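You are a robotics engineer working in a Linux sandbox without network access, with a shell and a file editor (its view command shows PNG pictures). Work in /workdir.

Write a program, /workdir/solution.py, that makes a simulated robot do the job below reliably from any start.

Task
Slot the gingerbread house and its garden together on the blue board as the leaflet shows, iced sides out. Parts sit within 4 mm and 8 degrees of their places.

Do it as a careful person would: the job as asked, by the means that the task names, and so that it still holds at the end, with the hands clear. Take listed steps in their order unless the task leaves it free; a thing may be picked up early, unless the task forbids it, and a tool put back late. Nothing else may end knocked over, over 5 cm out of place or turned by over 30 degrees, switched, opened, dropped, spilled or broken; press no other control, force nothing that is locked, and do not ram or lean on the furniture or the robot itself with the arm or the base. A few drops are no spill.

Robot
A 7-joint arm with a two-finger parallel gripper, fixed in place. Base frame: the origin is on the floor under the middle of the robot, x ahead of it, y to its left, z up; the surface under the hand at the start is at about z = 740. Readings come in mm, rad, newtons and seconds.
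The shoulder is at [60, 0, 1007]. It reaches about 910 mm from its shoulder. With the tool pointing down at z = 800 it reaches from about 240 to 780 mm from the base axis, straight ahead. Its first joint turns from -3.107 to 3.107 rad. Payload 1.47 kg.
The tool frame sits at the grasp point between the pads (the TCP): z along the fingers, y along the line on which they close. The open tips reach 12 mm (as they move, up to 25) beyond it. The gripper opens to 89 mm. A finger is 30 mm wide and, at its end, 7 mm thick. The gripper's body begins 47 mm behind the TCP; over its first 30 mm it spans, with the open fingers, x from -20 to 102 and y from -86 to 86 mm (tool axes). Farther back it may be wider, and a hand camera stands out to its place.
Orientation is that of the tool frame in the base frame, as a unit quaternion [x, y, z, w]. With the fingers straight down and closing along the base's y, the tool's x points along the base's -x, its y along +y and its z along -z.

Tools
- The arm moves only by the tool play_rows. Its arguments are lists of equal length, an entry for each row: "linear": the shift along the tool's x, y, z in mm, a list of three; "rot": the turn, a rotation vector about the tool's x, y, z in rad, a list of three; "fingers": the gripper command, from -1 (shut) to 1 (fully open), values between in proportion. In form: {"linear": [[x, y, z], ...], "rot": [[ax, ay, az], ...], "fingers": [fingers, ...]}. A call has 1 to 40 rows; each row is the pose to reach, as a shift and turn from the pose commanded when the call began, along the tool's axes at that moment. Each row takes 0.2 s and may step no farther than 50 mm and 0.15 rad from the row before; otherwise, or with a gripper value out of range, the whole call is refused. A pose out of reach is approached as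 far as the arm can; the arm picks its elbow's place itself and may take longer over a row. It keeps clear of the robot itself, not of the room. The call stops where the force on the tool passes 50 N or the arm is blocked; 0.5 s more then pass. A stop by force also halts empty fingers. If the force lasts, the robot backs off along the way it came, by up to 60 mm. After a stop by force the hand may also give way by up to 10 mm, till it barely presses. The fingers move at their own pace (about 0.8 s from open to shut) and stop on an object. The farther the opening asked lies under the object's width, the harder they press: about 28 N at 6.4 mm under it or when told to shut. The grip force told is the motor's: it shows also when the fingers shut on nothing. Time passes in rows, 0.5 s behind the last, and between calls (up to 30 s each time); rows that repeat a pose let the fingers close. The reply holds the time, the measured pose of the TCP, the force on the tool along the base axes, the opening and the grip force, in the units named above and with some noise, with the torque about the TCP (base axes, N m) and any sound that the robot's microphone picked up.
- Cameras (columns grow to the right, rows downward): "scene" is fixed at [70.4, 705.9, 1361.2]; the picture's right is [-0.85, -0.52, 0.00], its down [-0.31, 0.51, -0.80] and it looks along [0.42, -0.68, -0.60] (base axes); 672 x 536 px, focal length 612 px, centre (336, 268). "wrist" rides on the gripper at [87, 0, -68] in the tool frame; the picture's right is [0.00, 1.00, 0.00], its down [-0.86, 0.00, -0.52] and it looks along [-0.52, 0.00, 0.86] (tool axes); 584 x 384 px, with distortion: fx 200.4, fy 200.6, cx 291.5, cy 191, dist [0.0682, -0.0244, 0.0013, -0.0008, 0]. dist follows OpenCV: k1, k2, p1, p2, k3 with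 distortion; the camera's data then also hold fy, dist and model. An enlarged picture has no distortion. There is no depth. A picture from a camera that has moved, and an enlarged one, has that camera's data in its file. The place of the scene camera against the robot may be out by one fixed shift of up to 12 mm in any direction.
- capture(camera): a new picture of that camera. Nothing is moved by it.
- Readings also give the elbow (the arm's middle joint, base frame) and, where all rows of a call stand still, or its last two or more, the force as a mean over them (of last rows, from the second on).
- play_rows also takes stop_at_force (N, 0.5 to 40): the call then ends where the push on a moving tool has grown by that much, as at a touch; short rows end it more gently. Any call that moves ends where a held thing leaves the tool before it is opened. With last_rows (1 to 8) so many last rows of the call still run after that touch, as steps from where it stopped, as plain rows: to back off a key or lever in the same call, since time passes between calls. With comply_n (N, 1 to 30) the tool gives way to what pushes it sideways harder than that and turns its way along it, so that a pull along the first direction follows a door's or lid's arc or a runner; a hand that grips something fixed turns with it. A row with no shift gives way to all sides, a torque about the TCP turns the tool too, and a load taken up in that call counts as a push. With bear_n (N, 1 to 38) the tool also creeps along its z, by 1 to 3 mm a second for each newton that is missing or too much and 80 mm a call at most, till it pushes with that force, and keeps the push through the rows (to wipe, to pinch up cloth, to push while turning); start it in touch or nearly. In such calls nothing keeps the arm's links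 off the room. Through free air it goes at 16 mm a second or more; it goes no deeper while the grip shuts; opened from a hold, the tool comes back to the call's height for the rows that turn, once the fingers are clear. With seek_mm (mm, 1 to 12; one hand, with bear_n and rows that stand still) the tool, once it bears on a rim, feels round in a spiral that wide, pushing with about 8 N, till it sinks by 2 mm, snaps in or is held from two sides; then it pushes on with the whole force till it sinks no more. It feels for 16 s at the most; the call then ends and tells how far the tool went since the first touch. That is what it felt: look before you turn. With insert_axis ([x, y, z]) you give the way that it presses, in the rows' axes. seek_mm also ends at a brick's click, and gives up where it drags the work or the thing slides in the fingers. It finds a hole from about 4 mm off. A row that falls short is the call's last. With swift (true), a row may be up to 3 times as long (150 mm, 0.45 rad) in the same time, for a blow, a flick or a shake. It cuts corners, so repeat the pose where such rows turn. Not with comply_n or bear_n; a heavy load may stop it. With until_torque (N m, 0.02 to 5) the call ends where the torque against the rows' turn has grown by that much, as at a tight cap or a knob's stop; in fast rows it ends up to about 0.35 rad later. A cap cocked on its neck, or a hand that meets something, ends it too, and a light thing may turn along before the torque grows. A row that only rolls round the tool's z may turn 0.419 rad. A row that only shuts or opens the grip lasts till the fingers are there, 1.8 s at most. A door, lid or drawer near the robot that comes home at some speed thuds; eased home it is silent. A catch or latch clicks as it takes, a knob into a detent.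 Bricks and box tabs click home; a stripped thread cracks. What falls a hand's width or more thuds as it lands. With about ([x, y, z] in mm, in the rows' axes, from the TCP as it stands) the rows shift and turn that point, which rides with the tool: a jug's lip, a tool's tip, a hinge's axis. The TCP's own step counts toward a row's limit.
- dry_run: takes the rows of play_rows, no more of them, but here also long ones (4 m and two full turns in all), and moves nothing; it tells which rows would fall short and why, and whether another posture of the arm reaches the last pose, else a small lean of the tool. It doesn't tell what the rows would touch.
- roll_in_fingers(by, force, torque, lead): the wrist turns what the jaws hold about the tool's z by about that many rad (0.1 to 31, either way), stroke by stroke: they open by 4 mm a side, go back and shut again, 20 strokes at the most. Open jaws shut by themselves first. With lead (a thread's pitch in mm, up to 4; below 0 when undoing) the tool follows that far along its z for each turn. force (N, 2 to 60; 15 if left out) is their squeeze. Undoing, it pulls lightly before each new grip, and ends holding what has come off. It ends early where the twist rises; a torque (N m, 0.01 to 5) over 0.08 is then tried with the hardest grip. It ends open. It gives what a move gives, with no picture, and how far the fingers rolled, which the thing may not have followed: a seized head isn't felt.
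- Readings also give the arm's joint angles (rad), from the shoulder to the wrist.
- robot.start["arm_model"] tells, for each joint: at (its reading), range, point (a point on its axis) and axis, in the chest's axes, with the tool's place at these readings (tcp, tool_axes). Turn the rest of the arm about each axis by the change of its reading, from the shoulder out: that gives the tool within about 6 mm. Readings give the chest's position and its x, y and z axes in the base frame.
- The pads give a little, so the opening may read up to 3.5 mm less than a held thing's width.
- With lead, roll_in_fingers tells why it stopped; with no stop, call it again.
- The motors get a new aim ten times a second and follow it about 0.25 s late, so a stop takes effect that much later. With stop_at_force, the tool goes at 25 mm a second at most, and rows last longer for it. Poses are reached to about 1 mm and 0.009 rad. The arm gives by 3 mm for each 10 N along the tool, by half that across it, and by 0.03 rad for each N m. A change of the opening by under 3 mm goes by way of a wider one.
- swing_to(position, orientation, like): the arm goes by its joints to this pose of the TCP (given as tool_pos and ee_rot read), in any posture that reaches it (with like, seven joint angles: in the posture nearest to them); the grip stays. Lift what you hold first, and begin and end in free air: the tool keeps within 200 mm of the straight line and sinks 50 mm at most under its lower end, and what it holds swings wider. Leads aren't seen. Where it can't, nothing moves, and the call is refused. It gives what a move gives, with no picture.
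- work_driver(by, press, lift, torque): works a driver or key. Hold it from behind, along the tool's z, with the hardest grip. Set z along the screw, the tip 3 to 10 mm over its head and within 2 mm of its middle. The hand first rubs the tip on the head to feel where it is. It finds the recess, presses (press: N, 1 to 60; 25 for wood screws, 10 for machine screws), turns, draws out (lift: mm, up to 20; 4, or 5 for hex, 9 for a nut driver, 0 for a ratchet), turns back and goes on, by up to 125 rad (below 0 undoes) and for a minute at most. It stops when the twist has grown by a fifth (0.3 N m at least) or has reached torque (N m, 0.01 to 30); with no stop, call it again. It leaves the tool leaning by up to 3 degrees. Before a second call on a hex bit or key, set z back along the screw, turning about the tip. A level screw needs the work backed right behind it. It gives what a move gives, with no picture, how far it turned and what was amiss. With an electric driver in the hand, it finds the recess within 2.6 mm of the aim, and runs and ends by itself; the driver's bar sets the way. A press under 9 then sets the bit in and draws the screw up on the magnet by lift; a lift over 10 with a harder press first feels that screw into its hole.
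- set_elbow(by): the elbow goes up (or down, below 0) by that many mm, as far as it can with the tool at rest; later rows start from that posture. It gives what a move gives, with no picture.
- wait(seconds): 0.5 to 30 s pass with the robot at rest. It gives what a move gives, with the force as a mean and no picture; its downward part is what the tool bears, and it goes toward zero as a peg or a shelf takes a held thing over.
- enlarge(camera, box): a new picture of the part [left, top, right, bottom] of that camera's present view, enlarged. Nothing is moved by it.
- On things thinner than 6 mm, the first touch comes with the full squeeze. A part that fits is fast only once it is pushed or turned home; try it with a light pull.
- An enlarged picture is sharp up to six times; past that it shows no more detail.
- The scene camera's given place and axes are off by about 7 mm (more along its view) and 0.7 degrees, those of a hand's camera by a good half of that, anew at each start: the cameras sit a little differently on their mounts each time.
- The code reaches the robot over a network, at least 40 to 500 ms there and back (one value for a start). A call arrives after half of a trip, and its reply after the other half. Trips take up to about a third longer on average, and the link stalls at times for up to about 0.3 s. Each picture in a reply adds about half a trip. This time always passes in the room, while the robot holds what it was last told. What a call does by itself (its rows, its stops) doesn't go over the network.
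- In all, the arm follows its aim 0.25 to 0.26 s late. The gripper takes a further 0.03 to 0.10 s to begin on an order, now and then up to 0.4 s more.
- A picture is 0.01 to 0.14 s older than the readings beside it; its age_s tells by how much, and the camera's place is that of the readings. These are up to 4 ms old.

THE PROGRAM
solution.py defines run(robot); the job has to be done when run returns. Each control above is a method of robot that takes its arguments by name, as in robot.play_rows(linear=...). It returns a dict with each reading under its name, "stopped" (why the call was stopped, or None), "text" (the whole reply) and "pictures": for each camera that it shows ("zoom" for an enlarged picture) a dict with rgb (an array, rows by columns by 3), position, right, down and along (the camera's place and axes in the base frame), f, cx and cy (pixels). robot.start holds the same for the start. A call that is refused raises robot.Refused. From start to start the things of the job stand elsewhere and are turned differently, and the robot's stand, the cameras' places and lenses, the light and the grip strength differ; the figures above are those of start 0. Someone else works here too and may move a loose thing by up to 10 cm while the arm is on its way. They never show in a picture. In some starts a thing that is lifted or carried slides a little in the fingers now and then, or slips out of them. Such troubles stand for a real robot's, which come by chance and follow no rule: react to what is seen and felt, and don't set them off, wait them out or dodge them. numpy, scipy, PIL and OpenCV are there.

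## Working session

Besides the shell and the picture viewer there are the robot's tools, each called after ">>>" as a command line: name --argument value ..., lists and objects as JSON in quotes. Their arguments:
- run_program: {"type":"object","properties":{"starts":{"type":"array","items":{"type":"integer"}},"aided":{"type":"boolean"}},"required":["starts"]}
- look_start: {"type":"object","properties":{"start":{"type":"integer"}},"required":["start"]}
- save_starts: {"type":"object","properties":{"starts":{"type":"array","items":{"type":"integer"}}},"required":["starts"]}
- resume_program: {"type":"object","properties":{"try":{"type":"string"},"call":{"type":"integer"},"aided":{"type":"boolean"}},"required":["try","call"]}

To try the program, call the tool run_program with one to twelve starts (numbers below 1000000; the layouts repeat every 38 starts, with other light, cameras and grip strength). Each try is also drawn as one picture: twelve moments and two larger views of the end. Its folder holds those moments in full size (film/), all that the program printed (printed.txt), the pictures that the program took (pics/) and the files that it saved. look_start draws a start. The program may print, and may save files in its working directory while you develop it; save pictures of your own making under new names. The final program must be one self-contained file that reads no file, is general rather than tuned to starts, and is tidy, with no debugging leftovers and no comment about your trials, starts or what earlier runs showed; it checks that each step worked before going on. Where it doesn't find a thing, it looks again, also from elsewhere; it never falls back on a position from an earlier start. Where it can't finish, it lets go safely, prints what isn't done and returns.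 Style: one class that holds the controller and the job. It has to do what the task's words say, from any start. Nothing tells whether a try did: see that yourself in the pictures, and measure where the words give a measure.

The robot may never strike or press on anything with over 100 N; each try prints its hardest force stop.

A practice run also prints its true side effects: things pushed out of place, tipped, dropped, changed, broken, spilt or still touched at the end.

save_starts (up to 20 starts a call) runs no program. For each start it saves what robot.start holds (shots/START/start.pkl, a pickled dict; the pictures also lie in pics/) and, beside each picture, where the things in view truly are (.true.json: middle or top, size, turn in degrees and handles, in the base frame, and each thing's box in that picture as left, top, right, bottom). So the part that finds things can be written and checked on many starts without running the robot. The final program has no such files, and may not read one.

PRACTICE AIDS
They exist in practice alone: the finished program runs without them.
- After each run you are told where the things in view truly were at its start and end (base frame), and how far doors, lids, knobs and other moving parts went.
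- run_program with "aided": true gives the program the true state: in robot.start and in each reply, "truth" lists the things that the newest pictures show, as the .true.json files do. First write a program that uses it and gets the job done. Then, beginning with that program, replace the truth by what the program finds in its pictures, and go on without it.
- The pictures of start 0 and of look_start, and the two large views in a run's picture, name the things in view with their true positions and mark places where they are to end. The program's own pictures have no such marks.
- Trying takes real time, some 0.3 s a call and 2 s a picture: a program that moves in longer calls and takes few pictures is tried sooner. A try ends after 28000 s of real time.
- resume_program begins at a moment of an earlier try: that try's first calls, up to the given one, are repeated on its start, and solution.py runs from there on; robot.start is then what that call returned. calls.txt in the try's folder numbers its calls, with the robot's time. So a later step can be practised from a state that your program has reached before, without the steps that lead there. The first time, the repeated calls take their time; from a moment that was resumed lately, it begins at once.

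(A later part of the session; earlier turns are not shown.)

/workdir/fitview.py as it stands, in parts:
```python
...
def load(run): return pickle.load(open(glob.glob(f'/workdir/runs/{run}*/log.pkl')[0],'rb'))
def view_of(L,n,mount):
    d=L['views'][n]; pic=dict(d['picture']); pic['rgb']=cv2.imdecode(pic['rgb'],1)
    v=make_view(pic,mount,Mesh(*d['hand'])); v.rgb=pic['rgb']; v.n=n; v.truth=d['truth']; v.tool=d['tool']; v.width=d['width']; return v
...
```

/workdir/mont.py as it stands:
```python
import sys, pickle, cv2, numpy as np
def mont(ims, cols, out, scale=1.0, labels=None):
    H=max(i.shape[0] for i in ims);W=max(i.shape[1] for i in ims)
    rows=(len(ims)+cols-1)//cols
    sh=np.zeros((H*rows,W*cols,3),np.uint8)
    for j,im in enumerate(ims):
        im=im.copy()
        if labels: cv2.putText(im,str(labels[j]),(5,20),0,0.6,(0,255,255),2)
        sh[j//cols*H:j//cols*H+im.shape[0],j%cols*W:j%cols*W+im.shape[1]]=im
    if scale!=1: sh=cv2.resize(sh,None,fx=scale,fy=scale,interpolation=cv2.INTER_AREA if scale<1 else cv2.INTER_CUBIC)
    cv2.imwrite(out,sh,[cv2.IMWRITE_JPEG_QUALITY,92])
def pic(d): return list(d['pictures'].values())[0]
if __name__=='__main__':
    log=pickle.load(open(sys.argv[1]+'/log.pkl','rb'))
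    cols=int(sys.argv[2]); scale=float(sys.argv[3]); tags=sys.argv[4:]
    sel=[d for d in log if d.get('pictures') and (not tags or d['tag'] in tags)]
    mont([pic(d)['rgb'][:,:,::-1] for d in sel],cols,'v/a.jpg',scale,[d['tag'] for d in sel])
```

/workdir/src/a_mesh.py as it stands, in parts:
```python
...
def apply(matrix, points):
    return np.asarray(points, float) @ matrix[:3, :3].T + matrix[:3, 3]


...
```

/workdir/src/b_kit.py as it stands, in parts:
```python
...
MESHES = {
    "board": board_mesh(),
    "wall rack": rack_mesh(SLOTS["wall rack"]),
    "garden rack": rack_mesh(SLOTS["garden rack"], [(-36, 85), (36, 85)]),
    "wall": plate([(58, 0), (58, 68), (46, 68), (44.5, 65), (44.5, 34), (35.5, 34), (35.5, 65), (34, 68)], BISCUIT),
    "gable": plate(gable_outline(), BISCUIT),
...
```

```bash
cd /workdir; cat src/g_steps.py src/z_dev.py src/trace.txt fitview.py devlib.py
```

```text
# ---------------------------------------------------------------- the leaflet's steps, and how to hold each part

STEPS = [
    ("wall", shift(-70, 22) @ turn("z", -90)),
    ("wall", shift(10, 22) @ turn("z", 90)),
    ("gable", shift(-30, -18)),
    ("gable", shift(-30, 62) @ turn("z", 180)),
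    ("door", shift(-30, -26.5)),
    ("ridge", shift(-30, 22, 80) @ turn("z", 90)),
    ("roof", shift(-30 - PEG[0], 22, PEG[1]) @ turn("y", -SLOPE)),
    ("roof", shift(-30 + PEG[0], 22, PEG[1]) @ turn("y", SLOPE)),
    ("short tree", shift(86, 35)),
    ("tall tree", shift(86, 35) @ turn("z", 90)),
    ("lollipop", shift(-66, -68, STICK_LENGTH)),
    ("lollipop", shift(6, -68, STICK_LENGTH)),
    ("fence", shift(76, -66)),
]

# width, opening: between the pads, holding it and clear of it. tips: height of the fingertips on the part.
# entry: height over its place at which it first meets something. push: the most that it is pushed with.
# symmetry: the turn that leaves it the same. mate: what it slots into, apart from the board.
Handling = namedtuple("Handling", "width opening tips entry push symmetry mate")
HANDLING = {
    "wall": Handling(7, 21, 40, 12, 10, 360, None),
    "gable": Handling(7, 21, 60, 68, 10, 360, "wall"),
    "door": Handling(30, 38, 18.5, 12, 6, 360, "gable"),
    "ridge": Handling(7, 21, 27, 20, 10, 180, "gable"),
    "roof": Handling(21, 33, 10.5, 13.5, 5, 180, "gable"),
    "short tree": Handling(7, 21, 25, 12, 10, 180, None),
    "tall tree": Handling(7, 21, 64, 60, 8, 180, "short tree"),
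    "lollipop": Handling(2 * BALL_RADIUS, 33, 0, 16, 4, 15, None),
    "fence": Handling(7, 21, 16, 12, 10, 360, None),
}

# Where a plate is guided as it goes in: from what height, over what length, and with how much play.
GUIDES = {"wall": (0, 10, 1), "gable": (35, 33, 2), "ridge": (6, 11, 1.8), "short tree": (0, 10, 1),
          "tall tree": (31, 27, 1.8), "fence": (0, 10, 1)}


def pinch(tilt, pad_x, pad_z=25.0):
    """The tool pointing down, tilted about its closing line (camera up), with a point of its pads at the origin."""
    return turn("y", tilt) @ DOWN @ shift(-pad_x, 0, -pad_z)


def grasps(thing):
    """The ways to grip a part as it stands: the tool's pose, the part's pose in the tool, the opening, the lift."""
    handling, at, found = HANDLING[thing.kind], thing.pose, []

    def add(tool, cost, seat=at, width=handling.width, opening=handling.opening, twin_cost=0.0):
        lift = 60 * (seat[:3, 2] if seat[2, 2] > 0.7 else UP)
        for each, extra in ((tool, 0.0), (tool @ turn("z", 180), twin_cost)):
            found.append(SimpleNamespace(tool=each, grip=inverse(each) @ seat, width=width, opening=opening,
                                         lift=lift, cost=cost + extra))

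    if thing.kind == "lollipop":
        ball = shift(*at[:3, 3]) @ turn("z", np.degrees(np.arctan2(at[1, 2], at[0, 2])))
        seat = ball @ turn("y", np.degrees(np.arccos(min(at[2, 2], 1))))
        for skew, tilt in product(range(-180, 180, 30) if at[2, 2] > 0.7 else (0, -12, 12, -25, 25), range(-48, 57, 8)):
            add(ball @ turn("z", skew) @ pinch(tilt, -9.7 * np.sign(tilt), 18.7 - 2 * (tilt == 0)),
                abs(skew) / 25 * (at[2, 2] <= 0.7), seat)
        # Where the ball lies against something: by the stick, or with one finger higher than the other.
        for along, tilt in product((24, 31, 38), (0, -12, 12, -24, 24)):
            stick = pose(apply(seat, (0, 0, -along)), ball[:3, :3])
            add(stick @ pinch(tilt, -10 * np.sign(tilt), 21.5 + abs(tilt) / 12), 4, seat, width=5, opening=12)
        for skew, roll in product((0, -12, 12, -25, 25), (-14, 14)):
            add(ball @ turn("z", skew) @ turn("x", roll) @ pinch(0, 0, 21.6), 6 + abs(skew) / 25, seat, opening=29)
    elif thing.kind == "roof":
        for yaw, (tilt, pad_x, rise) in product(range(0, 360, 15), ((0, 0, 0), (12, -8, 1.5), (24, -11.5, 1.7), (35, -12.5, 2))):
            add(at @ turn("z", yaw) @ shift(z=handling.tips + rise) @ pinch(tilt, pad_x), tilt / 30)
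    elif thing.kind == "door":
        for tilt, rise in ((17, 0), (24, 2)):
            add(at @ shift(0, 3.5, handling.tips + rise) @ turn("z", 90) @ pinch(-tilt, -16), rise / 4, twin_cost=1.0)
    else:
        # A plate beyond the arm's upright reach is tipped toward it, within the play of its rails.
        for tip, tilt, rise in product((0, -4, 4, -8, 8, -11, 11, -13, 13), (0, -10, 10, -20, 20, -30, 30),
                                       (0, 5, 10) if thing.kind == "wall" else (0,)):
            seat = at @ shift(z=5) @ turn("x", tip) @ shift(z=-5)
            add(seat @ shift(-0.2 * tilt, 0, handling.tips + rise + 0.27 * abs(tilt)) @ pinch(tilt, 0),
                abs(tilt) / 40 + rise / 10 + abs(tip) / 3, seat,
                opening=handling.opening + 2 * thing.mesh.edges[..., 2].max() * np.sin(np.radians(abs(tip))))
    return found


def seats(kind):
    """The poses, against its place, in which a part can be let go, each with a cost.

    Beyond the arm's upright reach a plate goes in tipped, as deep as the play lets it, and slides home by itself.
    """
    found = [(np.eye(4), 0.0)]
    if kind in GUIDES:
        start, length, play = GUIDES[kind]
        for tip in (-3, 3, -5, 5, -7, 7, -9, 9):
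            depth = min(length, 0.9 * play / np.tan(np.radians(abs(tip))))
            pivot = start + depth / 2
            found.append((shift(z=pivot + length - depth) @ turn("x", tip) @ shift(z=-pivot), abs(tip)))
    return [(seat @ turn("z", yaw), cost) for seat, cost in found for yaw in range(0, 360, HANDLING[kind].symmetry)]


def entry_offsets(kind, seat):
    """From a part's seat to its entry, and on to where it hovers; the door hovers clear of the gable."""
    entry = HANDLING[kind].entry
    return [seat[:3, :3] @ stop for stop in ((0, 0, entry + 3), (0, -6 * (kind == "door"), entry + 14))]


def lean(tools):
    """Degrees between a tool's z and straight down."""
    return np.degrees(np.arccos(np.clip(-tools[..., 2, 2], -1, 1)))


def misfit(kind, actual, wanted):
    """How far (mm, degrees) a part is from a pose, by its middle and allowing for its symmetry."""
    middle = shift(*np.mean([MESHES[kind].edges.min(axis=(0, 1)), MESHES[kind].edges.max(axis=(0, 1))], axis=0))
    if kind == "lollipop":
        return (gap_between(actual @ middle, wanted @ middle)[0],
                np.degrees(np.arccos(min(actual[:3, 2] @ wanted[:3, 2], 1))))
    return min((gap_between(actual @ middle, wanted @ turn("z", yaw) @ middle)
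                for yaw in range(0, 360, HANDLING[kind].symmetry)), key=lambda gap: gap[1])


def mate_drift(mate, place, goal):
    """How far a placed part is to the side of its place, up where it meets a part that goes to the goal."""
    actual = min((mate.pose @ turn("z", yaw) for yaw in range(0, 360, HANDLING[mate.kind].symmetry)),
                 key=lambda each: gap_between(each, place)[1])
    meeting = (apply(inverse(place), goal[:3, 3])[0], 0, 0.9 * mate.mesh.edges[..., 2].max())
    return np.clip(apply(actual, meeting) - apply(place, meeting), -2, 2) * (1, 1, 0)


# ================================================================ dev only
import pickle, time, traceback, functools
np.set_printoptions(precision=2, suppress=True, linewidth=200)
LOG = dict(calls=[], fits=[])
NAMES = {'house board': 'board', 'gingerbread side wall': 'wall', 'gingerbread gable': 'gable', 'gingerbread roof panel': 'roof',
         'striped lollipop': 'lollipop', 'chimney ridge': 'ridge', 'biscuit door': 'door', 'gingerbread fence': 'fence',
         'short tree half': 'short tree', 'tall tree half': 'tall tree'}
STATE = SimpleNamespace(time=0.0, n=0, truth=None, rgb=None, builder=None, depth=0)
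TRACE = None
def say(*a):
    print(f'[{STATE.n:3d} {STATE.time:5.0f}s]' + ' ' * STATE.depth, *a, flush=True, file=TRACE)
class Spy:
    def __init__(self, robot):
        self.r, self.start, self.Refused = robot, robot.start, robot.Refused
    def __getattr__(self, name):
        def call(**kw):
            reply = getattr(self.r, name)(**kw)
            STATE.n += 1; STATE.time = reply.get('time', STATE.time)
            if reply.get('truth'): STATE.truth = reply['truth']
            LOG['calls'].append(dict(n=STATE.n, name=name, kw=kw, reply={k: v for k, v in reply.items() if k != 'pictures'}))
            if reply.get('stopped'): say('   ', name, 'STOPPED:', reply['stopped'], '|', reply['tool_pos'], reply['ft_force'], reply['grip_width'])
            for line in reply['text'].split('\n'):
                if any(w in line.lower() for w in ('sound', 'heard', 'thud', 'click', 'microphone', 'slid', 'slip')): say('    TEXT', line[:200])
            return reply
        return call
def six(T):
    s = as_six(T); return f'{s[:3]} {np.degrees(s[3:])}'
_make_view = make_view
def make_view(picture, mount, hand):
    v = _make_view(picture, mount, hand)
    v.n = STATE.n
    LOG.setdefault('views', {})[v.n] = dict(picture={k: (cv2.imencode('.png', x)[1] if k == 'rgb' else x) for k, x in picture.items()},
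                                          width=STATE.builder.reply['grip_width'], tool=STATE.builder.tool, truth=STATE.truth, hand=tuple(hand), scene=mount is STATE.builder.tripod)
    return v
_fit = fit
def fit(views, free, others, doubt):
    before = [p.body.pose.copy() for p in free]
    _fit(views, free, others, doubt)
    if sys._getframe(1).f_code.co_name in ('find_solid', 'find_lollipop'): return
    LOG['fits'].append(dict(n=STATE.n, views=[v.n for v in views], mount=views[-1].mount.pose.copy(), mounts=[v.mount.pose.copy() for v in views],
        free=[(getattr(p.body, 'kind', 'mount'), b, p.body.pose.copy()) for p, b in zip(free, before)],
        others=[(t.kind, t.pose.copy()) for t in others if t.kind != 'leaflet' and all(t is not p.body for p in free)]))
    for p, b in zip(free, before):
        t = p.body
        say('    fit', getattr(t, 'kind', 'mount'), 'moved', six(inverse(b) @ t.pose), 'sup %.2f/%.2f' % (getattr(t, 'support', 0), getattr(t, 'latest', 0)), 'at', t.pose[:3, 3])
import sys
def traced(name, after=None):
    f = getattr(HouseBuilder, name)
    @functools.wraps(f)
    def g(self, *a, **k):
        label = ' '.join(str(getattr(x, 'kind', x)) for x in a if hasattr(x, 'kind') or isinstance(x, (int, str)))
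        say(name, label); STATE.depth += 1
        try:
            out = f(self, *a, **k)
        except Exception as e:
            say('!!', name, repr(e)); raise
        finally:
            STATE.depth -= 1
        if after: after(self, out, *a)
        return out
    setattr(HouseBuilder, name, g)
exec(open('/workdir/src/trace.txt').read())
def run(robot):
    global TRACE
    t0 = time.process_time(); TRACE = open('trace.txt', 'w')
    try:
        builder = HouseBuilder.__new__(HouseBuilder); STATE.builder = builder
        builder.__init__(Spy(robot))
        builder.build()
    except Exception:
        traceback.print_exc(file=sys.stdout)
    say('cpu', time.process_time() - t0)
    pickle.dump(LOG, open('log.pkl', 'wb'))
for name in ('get_bearings', 'calibrate', 'do_step', 'inspect', 'pick', 'lay_down', 'slot_in', 'line_up', 'let_go', 'plan_stopover'): traced(name)
traced('find', lambda s, out, *a: say('  found', out and (out.pose[:3, 3], round(heading(out.pose), 1), round(out.support, 2))))
traced('plan_step', lambda s, p, *a: say('  plan', p and (round(p.cost, 1), 'lean', lean(p.pick.hover).round(), lean(p.put.hover).round())))
traced('check', lambda s, out, step, thing: say('  misfit', np.round(misfit(thing.kind, thing.pose, s.board.pose @ STEPS[step][1]), 2)))
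_follow = HouseBuilder.follow
def follow(self, poses, step=30.0, **options):
    ok = _follow(self, poses, step, **options)
    if options or len(poses) == 2 and np.allclose(poses[0], poses[1]):
        say('    follow', options, ok, 'err', (self.tool - poses[-1])[:3, 3], 'F', self.reply['ft_force'], 'T', self.reply['torque'], 'w', self.reply['grip_width'], self.reply['gripper_force'])
    return ok
HouseBuilder.follow = follow
_picture = HouseBuilder.picture
def picture(self, points=None):
    v = _picture(self, points)
    say('    pic aim->read', (self.tool - self.aim)[:3, 3], 'aim->cam', (v.tool - self.aim)[:3, 3], np.degrees(as_six(inverse(self.aim) @ v.tool)[3:]), 'w', self.reply['grip_width'], 'f %.0f' % v.focal)
    return v
HouseBuilder.picture = picture
# usage: fitview.py run n [n...]  draws the fitted outlines on the views of the fits at calls n
import sys; from devlib import *
def load(run): return pickle.load(open(glob.glob(f'/workdir/runs/{run}*/log.pkl')[0],'rb'))
def view_of(L,n,mount):
    d=L['views'][n]; pic=dict(d['picture']); pic['rgb']=cv2.imdecode(pic['rgb'],1)
    v=make_view(pic,mount,Mesh(*d['hand'])); v.rgb=pic['rgb']; v.n=n; v.truth=d['truth']; v.tool=d['tool']; v.width=d['width']; return v
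if __name__=='__main__':
    L=load(sys.argv[1]); ims=[]; labs=[]; s=float(sys.argv[2])
    for a in sys.argv[3:]:
        n=int(a.rstrip('r')); F=[f for f in L['fits'] if n in f['views']][:1+(n<25)]
        if a.endswith('r') or not F:
            v=view_of(L,n,SimpleNamespace(pose=np.eye(4))); ims.append(cv2.resize(v.rgb[:,:,::-1],None,fx=s,fy=s,interpolation=cv2.INTER_CUBIC)); labs.append(a); continue
        f=F[-1]; v=view_of(L,n,SimpleNamespace(pose=f['mounts'][f['views'].index(n)] if 'mounts' in f else f['mount']))
        ims.append(draw(v,[make_thing(k,p) for k,_,p in f['free'] if k!='mount'],s,[make_thing(k,p) for k,p in f['others']])); labs.append(a)
    mont(ims,min(len(ims),2 if s>1.1 else 3),'v/a.jpg',1,labs)
import glob, pickle, time, sys
exec(''.join(open(f).read() for f in sorted(glob.glob('/workdir/src/[a-f]_*.py'))))
from mont import mont
np.set_printoptions(precision=2, suppress=True, linewidth=200)
CAM = pose([86.6, 0, -68.4], np.array([[0, 1, 0], [-0.8553, 0, -0.518], [-0.518, 0, 0.8553]]).T)
def load_views(run, mount):
    out = {}; log = pickle.load(open(f'/workdir/runs/{run}/log.pkl', 'rb'))
    for d in log:
        if 'zoom' in d['pictures']:
            v = make_view(d['pictures']['zoom'], mount, moved(hand_mesh(d['width'] or 89), pose(d['p'], d['R']))); v.rgb = d['pictures']['zoom']['rgb']; v.truth = d.get('truth'); out[d['tag']] = v
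    return out
def draw(v, things, s=2, others=()):
    im = cv2.resize(v.rgb[:, :, ::-1], None, fx=s, fy=s, interpolation=cv2.INTER_CUBIC)
    scene = join(world_mesh(list(things) + list(others)) + [v.hand])
    for t in things:
        l = outline(v, moved(t.mesh, t.pose), scene)
        for p, c in zip(l.pixels, l.change):
            cv2.circle(im, tuple(((p + .5) * s - .5).round().astype(int)), 1, (0, 255, 255) if c.any() else (255, 0, 255), -1)
    return im
def show(T): return f'{T[:3,3]} yaw {heading(T):.2f} tilt {np.degrees(np.arccos(min(1,T[2,2]))):.1f}'
```

```bash
cd /workdir; ls runs | tail -12; ls runs/023_start1; cat runs/023_start1/trace.txt | cut -c1-210 | sed -n 1,140p
```

```text
019_start0
020_start1
020_start2
020_start3
021_start1
022_start2
023_start1
023_start3
023_start4
023_start5
023_start6
023_start7
calls.txt
film
film.png
log.pkl
pics
printed.txt
solution.py
trace.txt
[  0     0s] get_bearings 
[  3     5s]      pic aim->read [0.2  0.   0.31] aim->cam [ 0.2  -0.31  0.08] [-0.07 -0.05 -0.  ] w 88.6 f 190
[  6     8s]      pic aim->read [-0.11 -0.27  0.25] aim->cam [-0.18 -0.62  0.44] [ 0.01 -0.1   0.03] w 88.6 f 190
[  9    11s]      pic aim->read [ 0.18 -0.35 -0.16] aim->cam [ 0.19 -0.96 -0.37] [ 0.06 -0.19 -0.31] w 88.6 f 190
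[  9    11s]  find board
[  9    11s]    found (array([525.78,   5.28, 758.2 ]), np.float64(-99.0), 0.0)
[  9    11s]  find wall rack
[  9    11s]    found (array([549.01, 240.89, 755.03]), np.float64(-90.7), 0.0)
[  9    11s]  find garden rack
[  9    11s]    found (array([ 568.93, -271.87,  755.01]), np.float64(-94.8), 0.0)
[  9    11s]  calibrate 
[ 12    18s]       pic aim->read [-0.15  0.19  0.04] aim->cam [-0.34 -0.07 -0.27] [0.18 0.14 0.1 ] w 88.6 f 449
[ 15    22s]       pic aim->read [-0.03  0.02 -0.21] aim->cam [-0.68 -0.23  0.02] [ 0.3  -0.07  0.2 ] w 88.6 f 627
[ 18    26s]       pic aim->read [-0.18 -0.29  0.04] aim->cam [-0.89 -0.82  0.06] [-0.14 -0.03  0.22] w 88.6 f 454
[ 21    30s]       pic aim->read [0.35 0.02 0.25] aim->cam [-0.41 -0.36  0.42] [-0.02  0.02  0.16] w 88.6 f 533
[ 21    30s]       fit mount moved [-3.45 -1.94  3.04] [ 0.05  0.11 -0.28] sup 0.00/0.00 at [-3.45 -1.94  3.04]
[ 21    30s]       fit board moved [-2.66  2.76 -5.13] [ 0.04 -0.09  0.15] sup 0.99/0.99 at [528.92   7.47 753.07]
[ 21    30s]       fit wall rack moved [-3.73  1.77 -3.85] [ 0.03 -0.02  0.34] sup 0.90/0.67 at [550.82 244.61 751.17]
[ 21    30s]       fit garden rack moved [-1.55  4.14 -3.59] [ 0.02 -0.01  0.32] sup 0.95/0.00 at [ 573.19 -270.67  751.41]
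[ 22    30s]       fit mount moved [-1.17 -1.46  6.78] [-0.05 -0.21  0.19] sup 0.00/0.00 at [-1.17 -1.46  6.78]
[ 22    30s]       fit board moved [0. 0. 0.] [0. 0. 0.] sup 0.10/0.10 at [528.92   7.47 753.07]
[ 22    30s]       fit mount moved [ 3.02 -1.84 -1.56] [ 0.07 -0.05  0.52] sup 0.00/0.00 at [ 1.86 -3.3   5.23]
[ 22    30s]       fit board moved [-0.  0.  0.] [ 0. -0.  0.] sup 0.08/0.08 at [528.92   7.47 753.07]
[ 22    30s]       fit wall rack moved [ 0. -0. -0.] [ 0.  0. -0.] sup 0.46/0.46 at [550.82 244.61 751.07]
[ 22    30s]       fit garden rack moved [ 0. -0. -0.] [ 0.  0. -0.] sup 0.44/0.44 at [ 573.19 -270.67  751.07]
[ 22    30s]  find roof
[ 22    30s]    found (array([457.98, 454.51, 742.8 ]), np.float64(39.6), 0.0)
[ 22    30s]  find roof
[ 22    30s]    found (array([ 450.48, -457.24,  742.83]), np.float64(-83.6), 0.0)
[ 22    30s]  find lollipop
[ 22    30s]    found (array([ 375.07, -193.95,  754.3 ]), np.float64(37.3), np.float64(0.99))
[ 22    30s]  find lollipop
[ 22    30s]    found (array([ 673.67, -404.18,  750.11]), np.float64(26.1), np.float64(0.92))
[ 22    30s] do_step 0
[ 22    30s]  inspect wall
[ 25    38s]       pic aim->read [ 0.23 -0.24 -0.41] aim->cam [-0.   -0.86 -0.31] [0.18 0.04 0.08] w 88.6 f 627
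[ 25    38s]       fit wall rack moved [ 0.38  1.1  -0.08] [-0.01 -0.    0.34] sup 0.89/0.89 at [551.92 244.22 750.99]
[ 25    38s]       fit wall moved [ 0.99  0.67 -0.85] [-0.24 -0.11  0.2 ] sup 0.95/0.95 at [461.48 244.11 750.17]
[ 25    38s]  plan_step wall
[ 25    38s]    plan (np.float64(0.0), 'lean', np.float64(0.0), np.float64(0.0))
[ 25    38s]  pick wall
[ 27    43s]       follow {} True err [ 0.16 -0.29 -0.01] F [0.4, 0.0, -0.4] T [0.01, 0.02, -0.01] w 21.2 0.1
[ 30    46s]       pic aim->read [0.46 0.21 0.23] aim->cam [-0.02 -0.01  0.26] [-0.02  0.13  0.05] w 21.2 f 362
[ 30    46s]       fit wall moved [0.05 0.31 0.08] [ 0.33 -0.14 -0.16] sup 0.89/0.85 at [461.79 244.06 750.26]
[ 31    50s]       follow {'stop_at_force': 5} True err [ 1.27  0.01 -0.52] F [-0.1, 0.4, -0.4] T [0.0, 0.02, -0.01] w 21.2 0.0
[ 32    52s]       follow {} True err [ 0.87  0.31 -0.42] F [-1.3, 1.2, 0.7] T [0.04, 0.09, 0.01] w 6.9 27.4
[ 33    54s]  slot_in 
[ 35    58s]   line_up 
[ 37    60s]        pic aim->read [-2.34  0.42  1.32] aim->cam [-2.77  0.19  1.34] [-0.16  0.1  -0.02] w 6.9 f 190
[ 38    60s]        fit board moved [-0.02 -0.08  0.24] [-0.   -0.    0.05] sup 0.67/0.98 at [528.84   7.5  753.31]
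[ 38    60s]        fit wall moved [0.5  0.11 0.5 ] [0.03 0.15 0.02] sup 0.53/1.00 at [558.27  73.24 780.82]
[ 38    60s]        fit mount moved [-0.56  0.36  0.08] [-0.03 -0.04 -0.  ] sup 0.00/0.00 at [ 1.3  -2.95  5.31]
[ 40    65s]       follow {'stop_at_force': 10} True err [-0.32 -0.2   0.9 ] F [0.4, 1.6, 0.4] T [0.12, -0.02, 0.0] w 6.9 27.6
[ 40    65s]   let_go 21
[ 41    66s]        follow {} True err [-0.42 -1.    0.7 ] F [0.3, 0.1, 0.5] T [-0.03, -0.01, -0.02] w 20.9 0.1
[ 42    68s]  check 0 wall
[ 43    70s]       follow {} True err [-1.21 -0.25 -0.33] F [1.3, -0.1, -0.3] T [-0.01, -0.01, 0.0] w 88.7 0.0
[ 46    74s]       pic aim->read [ 0.38  0.36 -0.2 ] aim->cam [ 0.04 -0.24 -0.16] [ 0.06 -0.06  0.12] w 88.7 f 426
[ 47    74s]       fit board moved [-0.06  0.23 -0.23] [-0.01  0.03 -0.09] sup 0.57/0.95 at [529.07   7.53 753.08]
[ 47    74s]       fit wall moved [-0.01  0.78 -0.93] [ 0.3  -0.45 -0.13] sup 0.57/0.98 at [561.75  72.58 752.16]
[ 47    74s]       fit mount moved [-0.63  0.03 -0.47] [-0.   -0.04 -0.01] sup 0.00/0.00 at [ 0.67 -2.92  4.84]
[ 47    74s]    misfit [1.03 0.28]
[ 47    74s] do_step 1
[ 47    74s]  inspect wall
[ 50    78s]       pic aim->read [0.17 0.1  0.  ] aim->cam [-0.32 -0.18 -0.1 ] [0.13 0.25 0.06] w 88.7 f 627
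[ 50    78s]       fit wall rack moved [-0.   -0.04  0.06] [-0.02  0.    0.02] sup 0.88/0.88 at [551.88 244.22 751.05]
[ 50    78s]       fit wall moved [ 0.05 -0.35 -0.8 ] [-0.28 -0.08 -0.1 ] sup 0.93/0.93 at [518.56 244.16 750.18]
[ 50    78s]  plan_step wall
[ 50    78s]    plan (np.float64(3.5), 'lean', np.float64(0.0), np.float64(0.0))
[ 50    78s]  pick wall
[ 52    86s]       follow {} True err [0.13 0.41 0.11] F [0.2, -0.2, 0.9] T [0.0, 0.0, 0.01] w 21.2 0.0
[ 55    88s]       pic aim->read [0.03 0.01 1.12] aim->cam [-0.06 -0.45  1.24] [-0.01 -0.1   0.06] w 21.2 f 381
[ 55    88s]       fit wall moved [ 0.01  0.33 -0.36] [-0.12 -0.09 -0.18] sup 0.84/0.79 at [518.9  244.15 749.82]
[ 56    93s]       follow {'stop_at_force': 5} True err [ 0.83 -0.29  0.2 ] F [0.2, -0.3, 0.7] T [0.03, -0.04, 0.0] w 21.2 0.0
[ 57    94s]       follow {} True err [ 0.83 -0.29  0.3 ] F [-0.5, 0.5, 1.1] T [0.0, 0.01, 0.01] w 7.1 28.0
[ 58    97s]  slot_in 
[ 60   102s]   line_up 
[ 62   103s]        pic aim->read [-1.43 -0.33 -1.  ] aim->cam [-1.71 -0.65 -1.1 ] [ 0.03 -0.03  0.14] w 7.1 f 190
[ 63   103s]        fit board moved [-0.32 -0.18  0.15] [-0.02  0.01  0.02] sup 0.65/0.97 at [528.95   7.87 753.23]
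[ 63   103s]        fit wall moved [-0.04 -0.03  0.71] [ 0.02  0.28 -0.07] sup 0.57/0.98 at [547.52  -6.46 778.71]
[ 63   103s]        fit mount moved [ 0.02 -0.01 -0.3 ] [ 0.    0.01 -0.  ] sup 0.00/0.00 at [ 0.7  -2.93  4.54]
[ 65   108s]       follow {'stop_at_force': 10} True err [-0.13 -0.36  0.17] F [-0.1, 0.3, 0.2] T [-0.01, -0.03, -0.01] w 7.1 28.0
[ 65   108s]   let_go 21
[ 66   110s]        follow {} True err [-0.13 -0.36  0.17] F [0.4, 0.7, -0.5] T [0.0, -0.05, 0.01] w 20.9 0.1
[ 67   112s]  check 1 wall
[ 68   113s]       follow {} True err [1.16 0.12 1.28] F [0.3, -0.6, -0.5] T [0.03, -0.01, -0.01] w 89.0 0.1
[ 71   120s]       pic aim->read [ 0.12 -0.08 -0.28] aim->cam [-0.55 -0.11 -0.45] [ 0.05 -0.05  0.01] w 89.0 f 428
[ 72   120s]       fit board moved [ 0.24 -0.04 -0.25] [-0.   -0.    0.01] sup 0.60/0.99 at [528.87   7.64 752.98]
[ 72   120s]       fit wall moved [-1.04 -0.37 -0.57] [-0.28  0.09 -0.06] sup 0.80/0.98 at [548.16  -5.7  751.94]
[ 72   120s]       fit mount moved [-0.3   0.08 -0.03] [-0.01 -0.02 -0.  ] sup 0.00/0.00 at [ 0.4  -2.86  4.5 ]
[ 72   120s]    misfit [1.32 0.39]
[ 72   120s] do_step 2
[ 72   120s]  inspect gable
[ 75   128s]       pic aim->read [ 0.04 -0.21  0.09] aim->cam [-0.29 -0.34  0.04] [ 0.21 -0.06 -0.17] w 89.0 f 520
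[ 75   128s]       fit wall rack moved [-0.17 -0.58  0.05] [-0.01  0.    0.1 ] sup 0.92/0.92 at [551.3  244.39 751.11]
[ 75   128s]       fit gable moved [-0.13 -0.82 -1.03] [-0.54 -0.11 -0.25] sup 0.97/0.97 at [578.56 244.37 750.03]
[ 75   128s]  plan_step gable
[ 75   128s]    plan (np.float64(0.3), 'lean', np.float64(1.0), np.float64(0.0))
[ 75   128s]  pick gable
[ 77   132s]       follow {} True err [-0.51 -0.3   0.46] F [0.7, 0.4, 0.1] T [0.0, 0.01, -0.01] w 21.3 0.1
[ 80   135s]       pic aim->read [-1.91  0.6  -1.42] aim->cam [-2.56  0.32 -1.39] [ 0.13 -0.08 -0.03] w 21.3 f 330
[ 80   135s]       fit gable moved [0.01 0.65 0.24] [0.71 0.07 0.2 ] sup 0.95/0.95 at [579.21 244.35 750.26]
[ 81   140s]       follow {'stop_at_force': 5} True err [-0.39  0.81 -0.14] F [0.9, 0.5, -0.1] T [0.03, 0.02, -0.02] w 21.3 0.1
[ 82   141s]       follow {} True err [-0.29  0.81  0.16] F [-0.6, 0.4, -0.2] T [-0.01, 0.0, -0.01] w 7.0 27.6
[ 83   144s]  slot_in 
[ 85   148s]   line_up 
[ 87   150s]        pic aim->read [-0.63  0.3  -1.05] aim->cam [-0.87 -0.3  -1.1 ] [-0.05 -0.18 -0.19] w 6.7 f 190
[ 88   150s]        fit board moved [-0.08  0.26 -0.  ] [-0.02  0.01 -0.05] sup 0.62/0.95 at [529.14   7.68 752.97]
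[ 88   150s]        fit gable moved [ 0.05 -0.11 -0.95] [-0.02 -0.45 -0.08] sup 0.54/0.90 at [514.77  39.53 832.91]
[ 88   150s]        fit wall moved [-0.17 -0.02  0.  ] [ 0.01 -0.2  -0.06] sup 0.79/1.00 at [561.67  72.71 752.06]
[ 88   150s]        fit wall moved [ 0.11 -0.29  0.01] [ 0.27  0.17 -0.08] sup 0.38/1.00 at [548.22  -5.99 751.95]
[ 88   150s]        fit mount moved [ 0.25 -0.1  -0.49] [ 0.01  0.02 -0.  ] sup 0.00/0.00 at [ 0.65 -2.95  4.01]
[ 90   157s]       play_rows STOPPED: stopped in row 19: the force on the tool changed by as much as was asked; the commanded pose now lies on the row's line, as far along as the tool got | [516.1, 39.5, 847.6]
[ 90   157s]       follow {'stop_at_force': 10} False err [ 0.03 -0.28  9.65] F [-0.9, 0.8, 1.6] T [0.03, 0.08, -0.03] w 6.7 28.0
[ 91   160s]   line_up 
[ 93   161s]        pic aim->read [-0.6   0.06  0.65] aim->cam [-0.9  -0.42  0.76] [-0.13 -0.13 -0.08] w 6.7 f 190
[ 94   161s]        fit board moved [0.18 0.01 0.01] [-0.02  0.01 -0.  ] sup 0.60/0.92 at [529.13   7.51 752.99]
[ 94   161s]        fit gable moved [-0.51  0.19 -0.04] [0.05 0.16 0.22] sup 0.53/0.92 at [515.69  40.2  835.72]
[ 94   161s]        fit wall moved [ 0.05 -0.12  0.  ] [ 0.06 -0.07  0.66] sup 0.76/1.00 at [561.64  72.84 752.06]
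[ 94   161s]        fit wall moved [0.38 0.15 0.  ] [0.03 0.36 0.31] sup 0.40/0.98 at [548.62  -5.91 751.95]
[ 94   161s]        fit mount moved [-0.04  0.13 -0.5 ] [-0.01  0.01 -0.  ] sup 0.00/0.00 at [ 0.61 -2.82  3.51]
[ 96   168s]       play_rows STOPPED: stopped in row 18: the force on the tool changed by as much as was asked; the commanded pose now lies on the row's line, as far along as the tool got | [517.2, 39.5, 847.6]
[ 96   168s]       follow {'stop_at_force': 10} False err [0.86 0.31 9.74] F [-0.6, 0.3, 0.9] T [0.02, 0.03, -0.01] w 7.1 28.3
[ 97   170s]   line_up 
[ 99   172s]        pic aim->read [-1.8  -0.23 -1.06] aim->cam [-2.02 -0.44 -0.93] [-0.25  0.07 -0.1 ] w 6.9 f 190
[100   172s]        fit board moved [-0.11 -0.24  0.  ] [-0.02  0.01  0.02] sup 0.60/0.92 at [528.9    7.66 752.99]
[100   172s]        fit gable moved [ 0.21  0.17 -0.01] [ 0.03 -0.18  0.23] sup 0.49/0.91 at [515.07  39.4  833.93]
[100   172s]        fit wall moved [ 0.42 -0.2  -0.01] [ 0.3   0.36 -0.44] sup 0.91/1.00 at [561.25  73.09 752.06]
[100   172s]        fit wall moved [-0.39  0.11 -0.01] [-0.11 -0.21 -0.16] sup 0.40/0.98 at [548.25  -5.74 751.95]
[100   172s]        fit mount moved [-0.18  0.11 -0.47] [-0.  0. -0.] sup 0.00/0.00 at [ 0.43 -2.71  3.04]
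[102   179s]       play_rows STOPPED: stopped in row 18: the force on the tool changed by as much as was asked; the commanded pose now lies on the row's line, as far along as the tool got | [516.5, 39.2, 847.6]
[102   179s]       follow {'stop_at_force': 10} False err [-0.14 -0.11  9.74] F [0.6, 1.3, 0.9] T [0.06, 0.02, -0.01] w 6.9 27.9
[103   181s]   line_up 
[105   182s]        pic aim->read [-2.52 -0.04  1.04] aim->cam [-2.81 -0.35  1.14] [-0.25 -0.19  0.02] w 6.9 f 190
[106   182s]        fit board moved [0.02 0.22 0.02] [-0.01  0.01 -0.02] sup 0.61/0.93 at [529.11   7.6  753.01]
[106   182s]        fit gable moved [0.13 0.21 0.35] [ 0.06 -0.19  0.22] sup 0.47/0.84 at [514.64  39.29 836.35]
[106   182s]        fit wall moved [-0.28  0.04  0.  ] [-0.08 -0.2  -0.05] sup 0.92/1.00 at [561.52  73.   752.06]
[106   182s]        fit wall moved [ 0.75 -0.01  0.02] [0.22 0.51 0.16] sup 0.37/1.00 at [548.99  -5.87 751.96]
[106   182s]        fit mount moved [-0.11 -0.08 -0.44] [ 0.01  0.   -0.01] sup 0.00/0.00 at [ 0.32 -2.8   2.59]
[108   188s]       play_rows STOPPED: stopped in row 12: the force on the tool changed by as much as was asked; the commanded pose now lies on the row's line, as far along as the tool got | [514.4, 41.1, 880.0]
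```

```bash
cd /workdir; python fitview.py 023_start1 1.3 87 88 21 22
```

```text
(no output)
```

View /workdir/v/a.jpg

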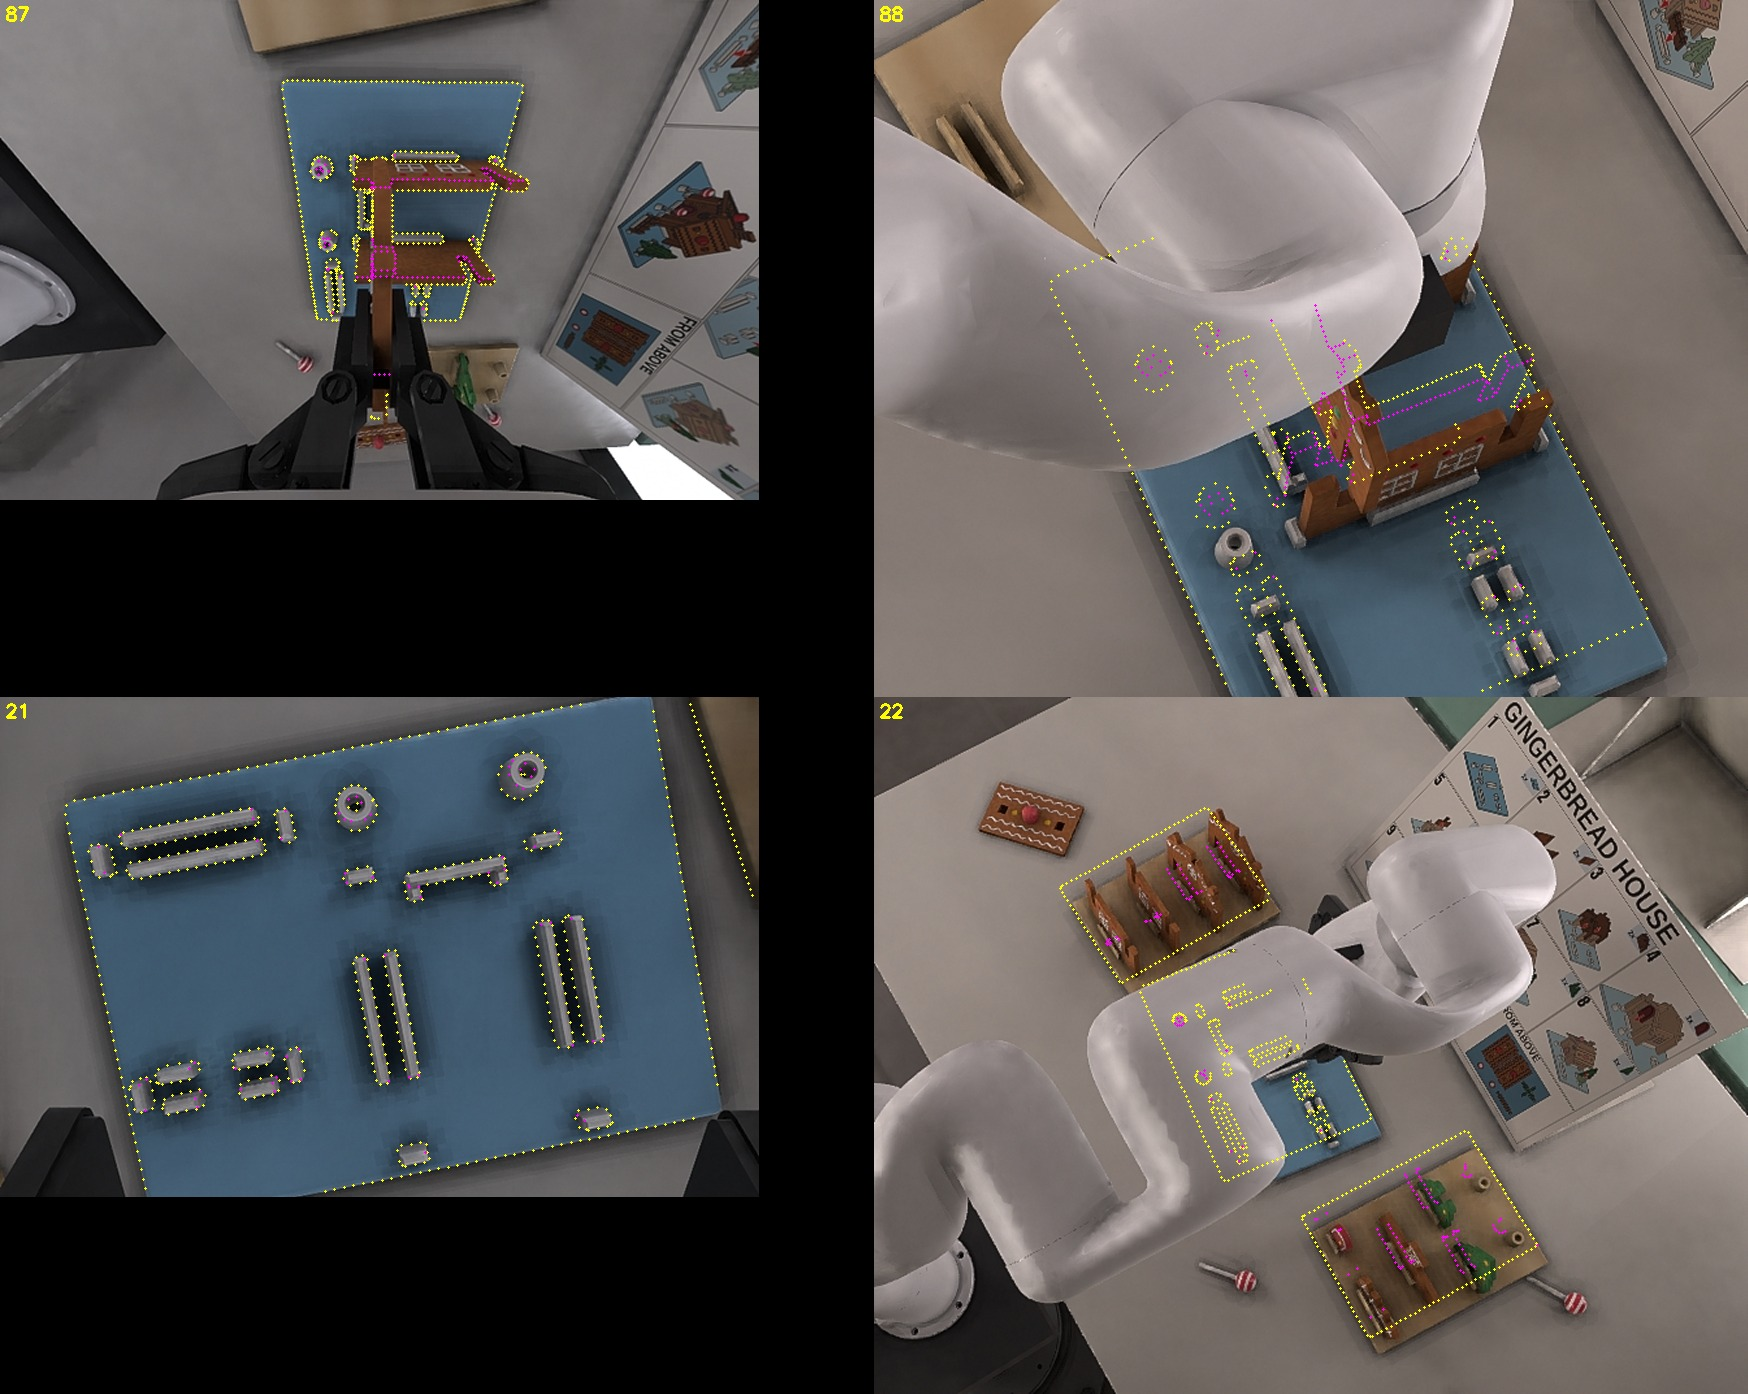

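```bash
cd /workdir; cat > t10.py <<'E'
# compare held part fits with the truth
import sys; from fitview import *
exec(open('/workdir/src/g_steps.py').read())
N={'wall':'gingerbread side wall','gable':'gingerbread gable','roof':'gingerbread roof panel','lollipop':'striped lollipop','ridge':'chimney ridge','door':'biscuit door','fence':'gingerbread fence','short tree':'short tree half','tall tree':'tall tree half'}
for run in sys.argv[1:]:
    L=load(run); print(run)
    for f in L['fits']:
        if len(f['free'])>2 and f['free'][0][0]=='board' and L['views'][f['views'][-1]]['width']<40:
            k,b,p=f['free'][1]; m=MESHES[k]; mid=(m.edges.min(axis=(0,1))+m.edges.max(axis=(0,1)))/2
            c=apply(p,mid); c0=apply(b,mid); v=L['views'][f['views'][-1]]
            T=[t for t in v['truth'] if t['name']==N[k]]
            if not T: print(f['n'],k,'no truth'); continue
            t=min(T,key=lambda t:np.linalg.norm(np.array(t['centre'])-c))
            R=v['tool'][:3,:3]
            print(f['n'],k,'truth-prior (tool)',(np.array(t['centre'])-c0)@R,'truth-fit',(np.array(t['centre'])-c)@R,'tilt',t.get('tilt'),'fit tilt %.1f'%np.degrees(np.arccos(min(1,p[2,2]))))
E
python t10.py 023_start1 023_start3 023_start4 023_start5 023_start6 023_start7 020_start2
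```

```text
023_start1
38 wall truth-prior (tool) [ 0.19 -0.61  0.32] truth-fit [ 0.78 -0.7   0.82] tilt 1 fit tilt 0.4
63 wall truth-prior (tool) [-0.39  0.46 -0.  ] truth-fit [-0.26  0.5   0.71] tilt 0 fit tilt 0.2
88 gable truth-prior (tool) [0.27 0.08 4.75] truth-fit [-0.06  0.17  3.8 ] tilt 0 fit tilt 0.7
94 gable truth-prior (tool) [0.15 0.64 9.67] truth-fit [-0.22  0.49  9.62] tilt 0 fit tilt 0.2
100 gable truth-prior (tool) [-0.64  0.35  9.84] truth-fit [-0.59  0.2   9.83] tilt 0 fit tilt 0.3
106 gable truth-prior (tool) [-0.78 -0.23  9.89] truth-fit [-0.83 -0.38 10.24] tilt 0 fit tilt 0.5
112 gable truth-prior (tool) [-1.76 -0.18 10.48] truth-fit [-1.29 -0.43 10.3 ] tilt 2 fit tilt 0.8
118 gable truth-prior (tool) [-1.53 -0.58  9.39] truth-fit [-1.43 -0.65  9.16] tilt 2 fit tilt 0.6
023_start3
38 wall truth-prior (tool) [ 0.27  0.69 -0.5 ] truth-fit [ 0.96  0.35 -0.42] tilt 0 fit tilt 0.4
63 wall truth-prior (tool) [-1.21 -0.41 -0.17] truth-fit [-0.9  -0.62  0.21] tilt 0 fit tilt 0.4
88 gable truth-prior (tool) [-0.76  0.2  -1.13] truth-fit [-0.58  0.41  0.01] tilt 0 fit tilt 0.7
023_start4
38 wall truth-prior (tool) [-0.21  0.2   0.64] truth-fit [0.33 0.23 0.48] tilt 0 fit tilt 0.1
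63 wall truth-prior (tool) [ 0.02 -0.65  0.01] truth-fit [ 0.94 -0.58  0.29] tilt 0 fit tilt 0.3
88 gable truth-prior (tool) [ 0.59  0.17 -0.25] truth-fit [0.56 0.19 0.3 ] tilt 0 fit tilt 0.2
113 gable truth-prior (tool) [ 0.57  0.6  -0.09] truth-fit [0.72 0.58 0.22] tilt 0 fit tilt 0.3
023_start5
38 wall truth-prior (tool) [ 0.37 -0.18  0.09] truth-fit [ 0.73 -0.15  0.87] tilt 0 fit tilt 0.2
63 wall truth-prior (tool) [-0.08 -0.69  8.21] truth-fit [ 2.28 -0.93  4.16] tilt 0 fit tilt 0.5
88 gable truth-prior (tool) [ 0.06 -0.52 -0.33] truth-fit [-0.28 -0.21  1.15] tilt 0 fit tilt 0.4
113 gable truth-prior (tool) [ 0.71 -0.11 23.21] truth-fit [ 0.79  0.01 22.92] tilt 1 fit tilt 0.2
119 gable truth-prior (tool) [ 0.63  0.32 27.55] truth-fit [ 0.63  0.23 27.68] tilt 0 fit tilt 0.2
125 gable truth-prior (tool) [ 0.65  0.33 26.8 ] truth-fit [ 0.67  0.25 25.99] tilt 0 fit tilt 0.3
131 gable truth-prior (tool) [ 0.18 -0.16 26.87] truth-fit [ 0.35 -0.25 25.99] tilt 0 fit tilt 0.4
137 gable truth-prior (tool) [-0.24 -0.13 24.92] truth-fit [-0.13  0.01 23.97] tilt 1 fit tilt 0.5
143 gable truth-prior (tool) [ 0.21 -0.23 27.64] truth-fit [ 0.21 -0.39 26.19] tilt 0 fit tilt 0.4
023_start6
38 wall truth-prior (tool) [-1.54 -0.62  5.79] truth-fit [-1.38 -0.82  3.66] tilt 0 fit tilt 0.5
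63 wall truth-prior (tool) [0.99 0.3  8.54] truth-fit [1.26 0.28 8.77] tilt 0 fit tilt 0.6
69 wall truth-prior (tool) [1.06 0.81 8.34] truth-fit [1.01 0.85 8.58] tilt 0 fit tilt 0.2
75 wall truth-prior (tool) [0.88 0.2  8.68] truth-fit [0.6  0.23 8.42] tilt 0 fit tilt 0.3
81 wall truth-prior (tool) [-0.32  0.06  8.41] truth-fit [-0.5   0.66  8.11] tilt 1 fit tilt 0.5
87 wall truth-prior (tool) [-0.28  0.11  8.58] truth-fit [-0.6  -0.13  8.6 ] tilt 0 fit tilt 0.7
93 wall truth-prior (tool) [-3.54  0.94  5.63] truth-fit [-1.68  0.05  4.78] tilt 6 fit tilt 1.2
023_start7
38 wall truth-prior (tool) [ 0.47 -0.21 -0.19] truth-fit [ 0.84 -0.39  0.2 ] tilt 0 fit tilt 0.5
63 wall truth-prior (tool) [0.42 0.01 1.02] truth-fit [0.31 0.21 0.84] tilt 0 fit tilt 0.7
88 gable truth-prior (tool) [-0.69 -0.18 -0.41] truth-fit [-0.62 -0.53  0.33] tilt 0 fit tilt 0.7
113 gable truth-prior (tool) [ 0.3   0.2  -1.56] truth-fit [ 0.14 -0.13 -0.23] tilt 0 fit tilt 0.4
138 door truth-prior (tool) [ 2.07  0.06 -1.93] truth-fit [ 1.93  0.06 -0.88] tilt 1 fit tilt 0.2
163 ridge truth-prior (tool) [ 0.33  0.18 -1.71] truth-fit [ 0.61  0.25 -0.28] tilt 0 fit tilt 0.1
188 roof truth-prior (tool) [ 0.05 -0.21 -0.46] truth-fit [ 0.32 -0.2   0.07] tilt 35 fit tilt 35.0
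213 roof truth-prior (tool) [1.2  0.8  0.68] truth-fit [0.5  0.64 0.65] tilt 35 fit tilt 35.3
238 short tree truth-prior (tool) [0.67 0.41 0.33] truth-fit [0.02 0.43 0.51] tilt 0 fit tilt 0.4
263 tall tree truth-prior (tool) [ 0.18  0.17 -1.07] truth-fit [ 0.14  0.35 -0.  ] tilt 0 fit tilt 0.6
292 lollipop truth-prior (tool) [ 0.57  0.34 -0.69] truth-fit [-0.07  0.63 -0.8 ] tilt 0 fit tilt 1.0
321 lollipop truth-prior (tool) [ 2.52 -0.15  0.07] truth-fit [ 0.63 -0.06 -0.22] tilt 1 fit tilt 1.1
346 fence truth-prior (tool) [ 0.23  0.81 -0.34] truth-fit [-0.71  0.78  0.29] tilt 0 fit tilt 0.9
020_start2
38 wall truth-prior (tool) [-0.23  0.51  0.2 ] truth-fit [0.55 0.31 0.41] tilt 0 fit tilt 0.3
63 wall truth-prior (tool) [-0.32 -0.38 -0.45] truth-fit [-0.05 -0.17  0.71] tilt 0 fit tilt 0.3
88 gable truth-prior (tool) [ 1.22 -0.23  0.27] truth-fit [-0.04 -0.35  0.92] tilt 0 fit tilt 0.4
113 gable truth-prior (tool) [-0.03  0.54 -0.43] truth-fit [0.23 0.37 0.91] tilt 0 fit tilt 0.3
138 door truth-prior (tool) [ 1.31 -0.28 -0.93] truth-fit [ 1.46 -0.37 -0.56] tilt 1 fit tilt 0.1
163 ridge truth-prior (tool) [ 1.26 -0.99 -0.43] truth-fit [ 0.09 -1.01  0.5 ] tilt 0 fit tilt 0.1
188 roof truth-prior (tool) [-0.68 -0.43 -0.66] truth-fit [-0.11 -0.45  0.12] tilt 36 fit tilt 35.2
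213 roof truth-prior (tool) [ 2.35 -0.12  3.62] truth-fit [ 1.6  -0.25 -0.33] tilt 32 fit tilt 32.3
238 short tree truth-prior (tool) [ 1.13 -0.07 -0.99] truth-fit [ 0.22 -0.14  0.58] tilt 0 fit tilt 0.3
263 tall tree truth-prior (tool) [ 0.34 -1.21 -1.25] truth-fit [ 0.27 -1.18  0.5 ] tilt 0 fit tilt 0.4
291 lollipop truth-prior (tool) [-0.12 -0.42  0.27] truth-fit [ 0.09 -0.51 -0.34] tilt 1 fit tilt 0.6
320 lollipop truth-prior (tool) [-0.94 -0.23  0.04] truth-fit [-0.59 -0.55  0.09] tilt 4 fit tilt 1.9
326 lollipop truth-prior (tool) [-1.36  0.33 -0.24] truth-fit [-0.5  -0.04 -0.12] tilt 3 fit tilt 1.3
351 fence truth-prior (tool) [ 1.26 -0.11 -0.34] truth-fit [ 0.56 -0.23  0.11] tilt 0 fit tilt 0.4
```

```bash
cd /workdir; cat > t11.py <<'E'
import sys; from fitview import *
ims=[];labs=[]
for a in sys.argv[1:]:
    run,n=a.split(':'); n=int(n); L=load(run)
    f=[f for f in L['fits'] if n in f['views']][-1]
    v=view_of(L,n,SimpleNamespace(pose=f['mounts'][f['views'].index(n)]))
    im=cv2.resize(v.rgb[:,:,::-1],None,fx=2.6,fy=2.6,interpolation=cv2.INTER_CUBIC)
    im=np.clip(im*1.5,0,255).astype(np.uint8)
    ims.append(im[150:,int(292*2.6)-120:int(292*2.6)+120]); labs.append(a[4:])
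mont(ims,len(ims),'v/a.jpg',1,labs)
E
python t11.py 023_start5:37 023_start5:62 023_start6:62 023_start5:87 023_start1:93 023_start5:112 023_start7:162 023_start7:262
```

```text
(no output)
```

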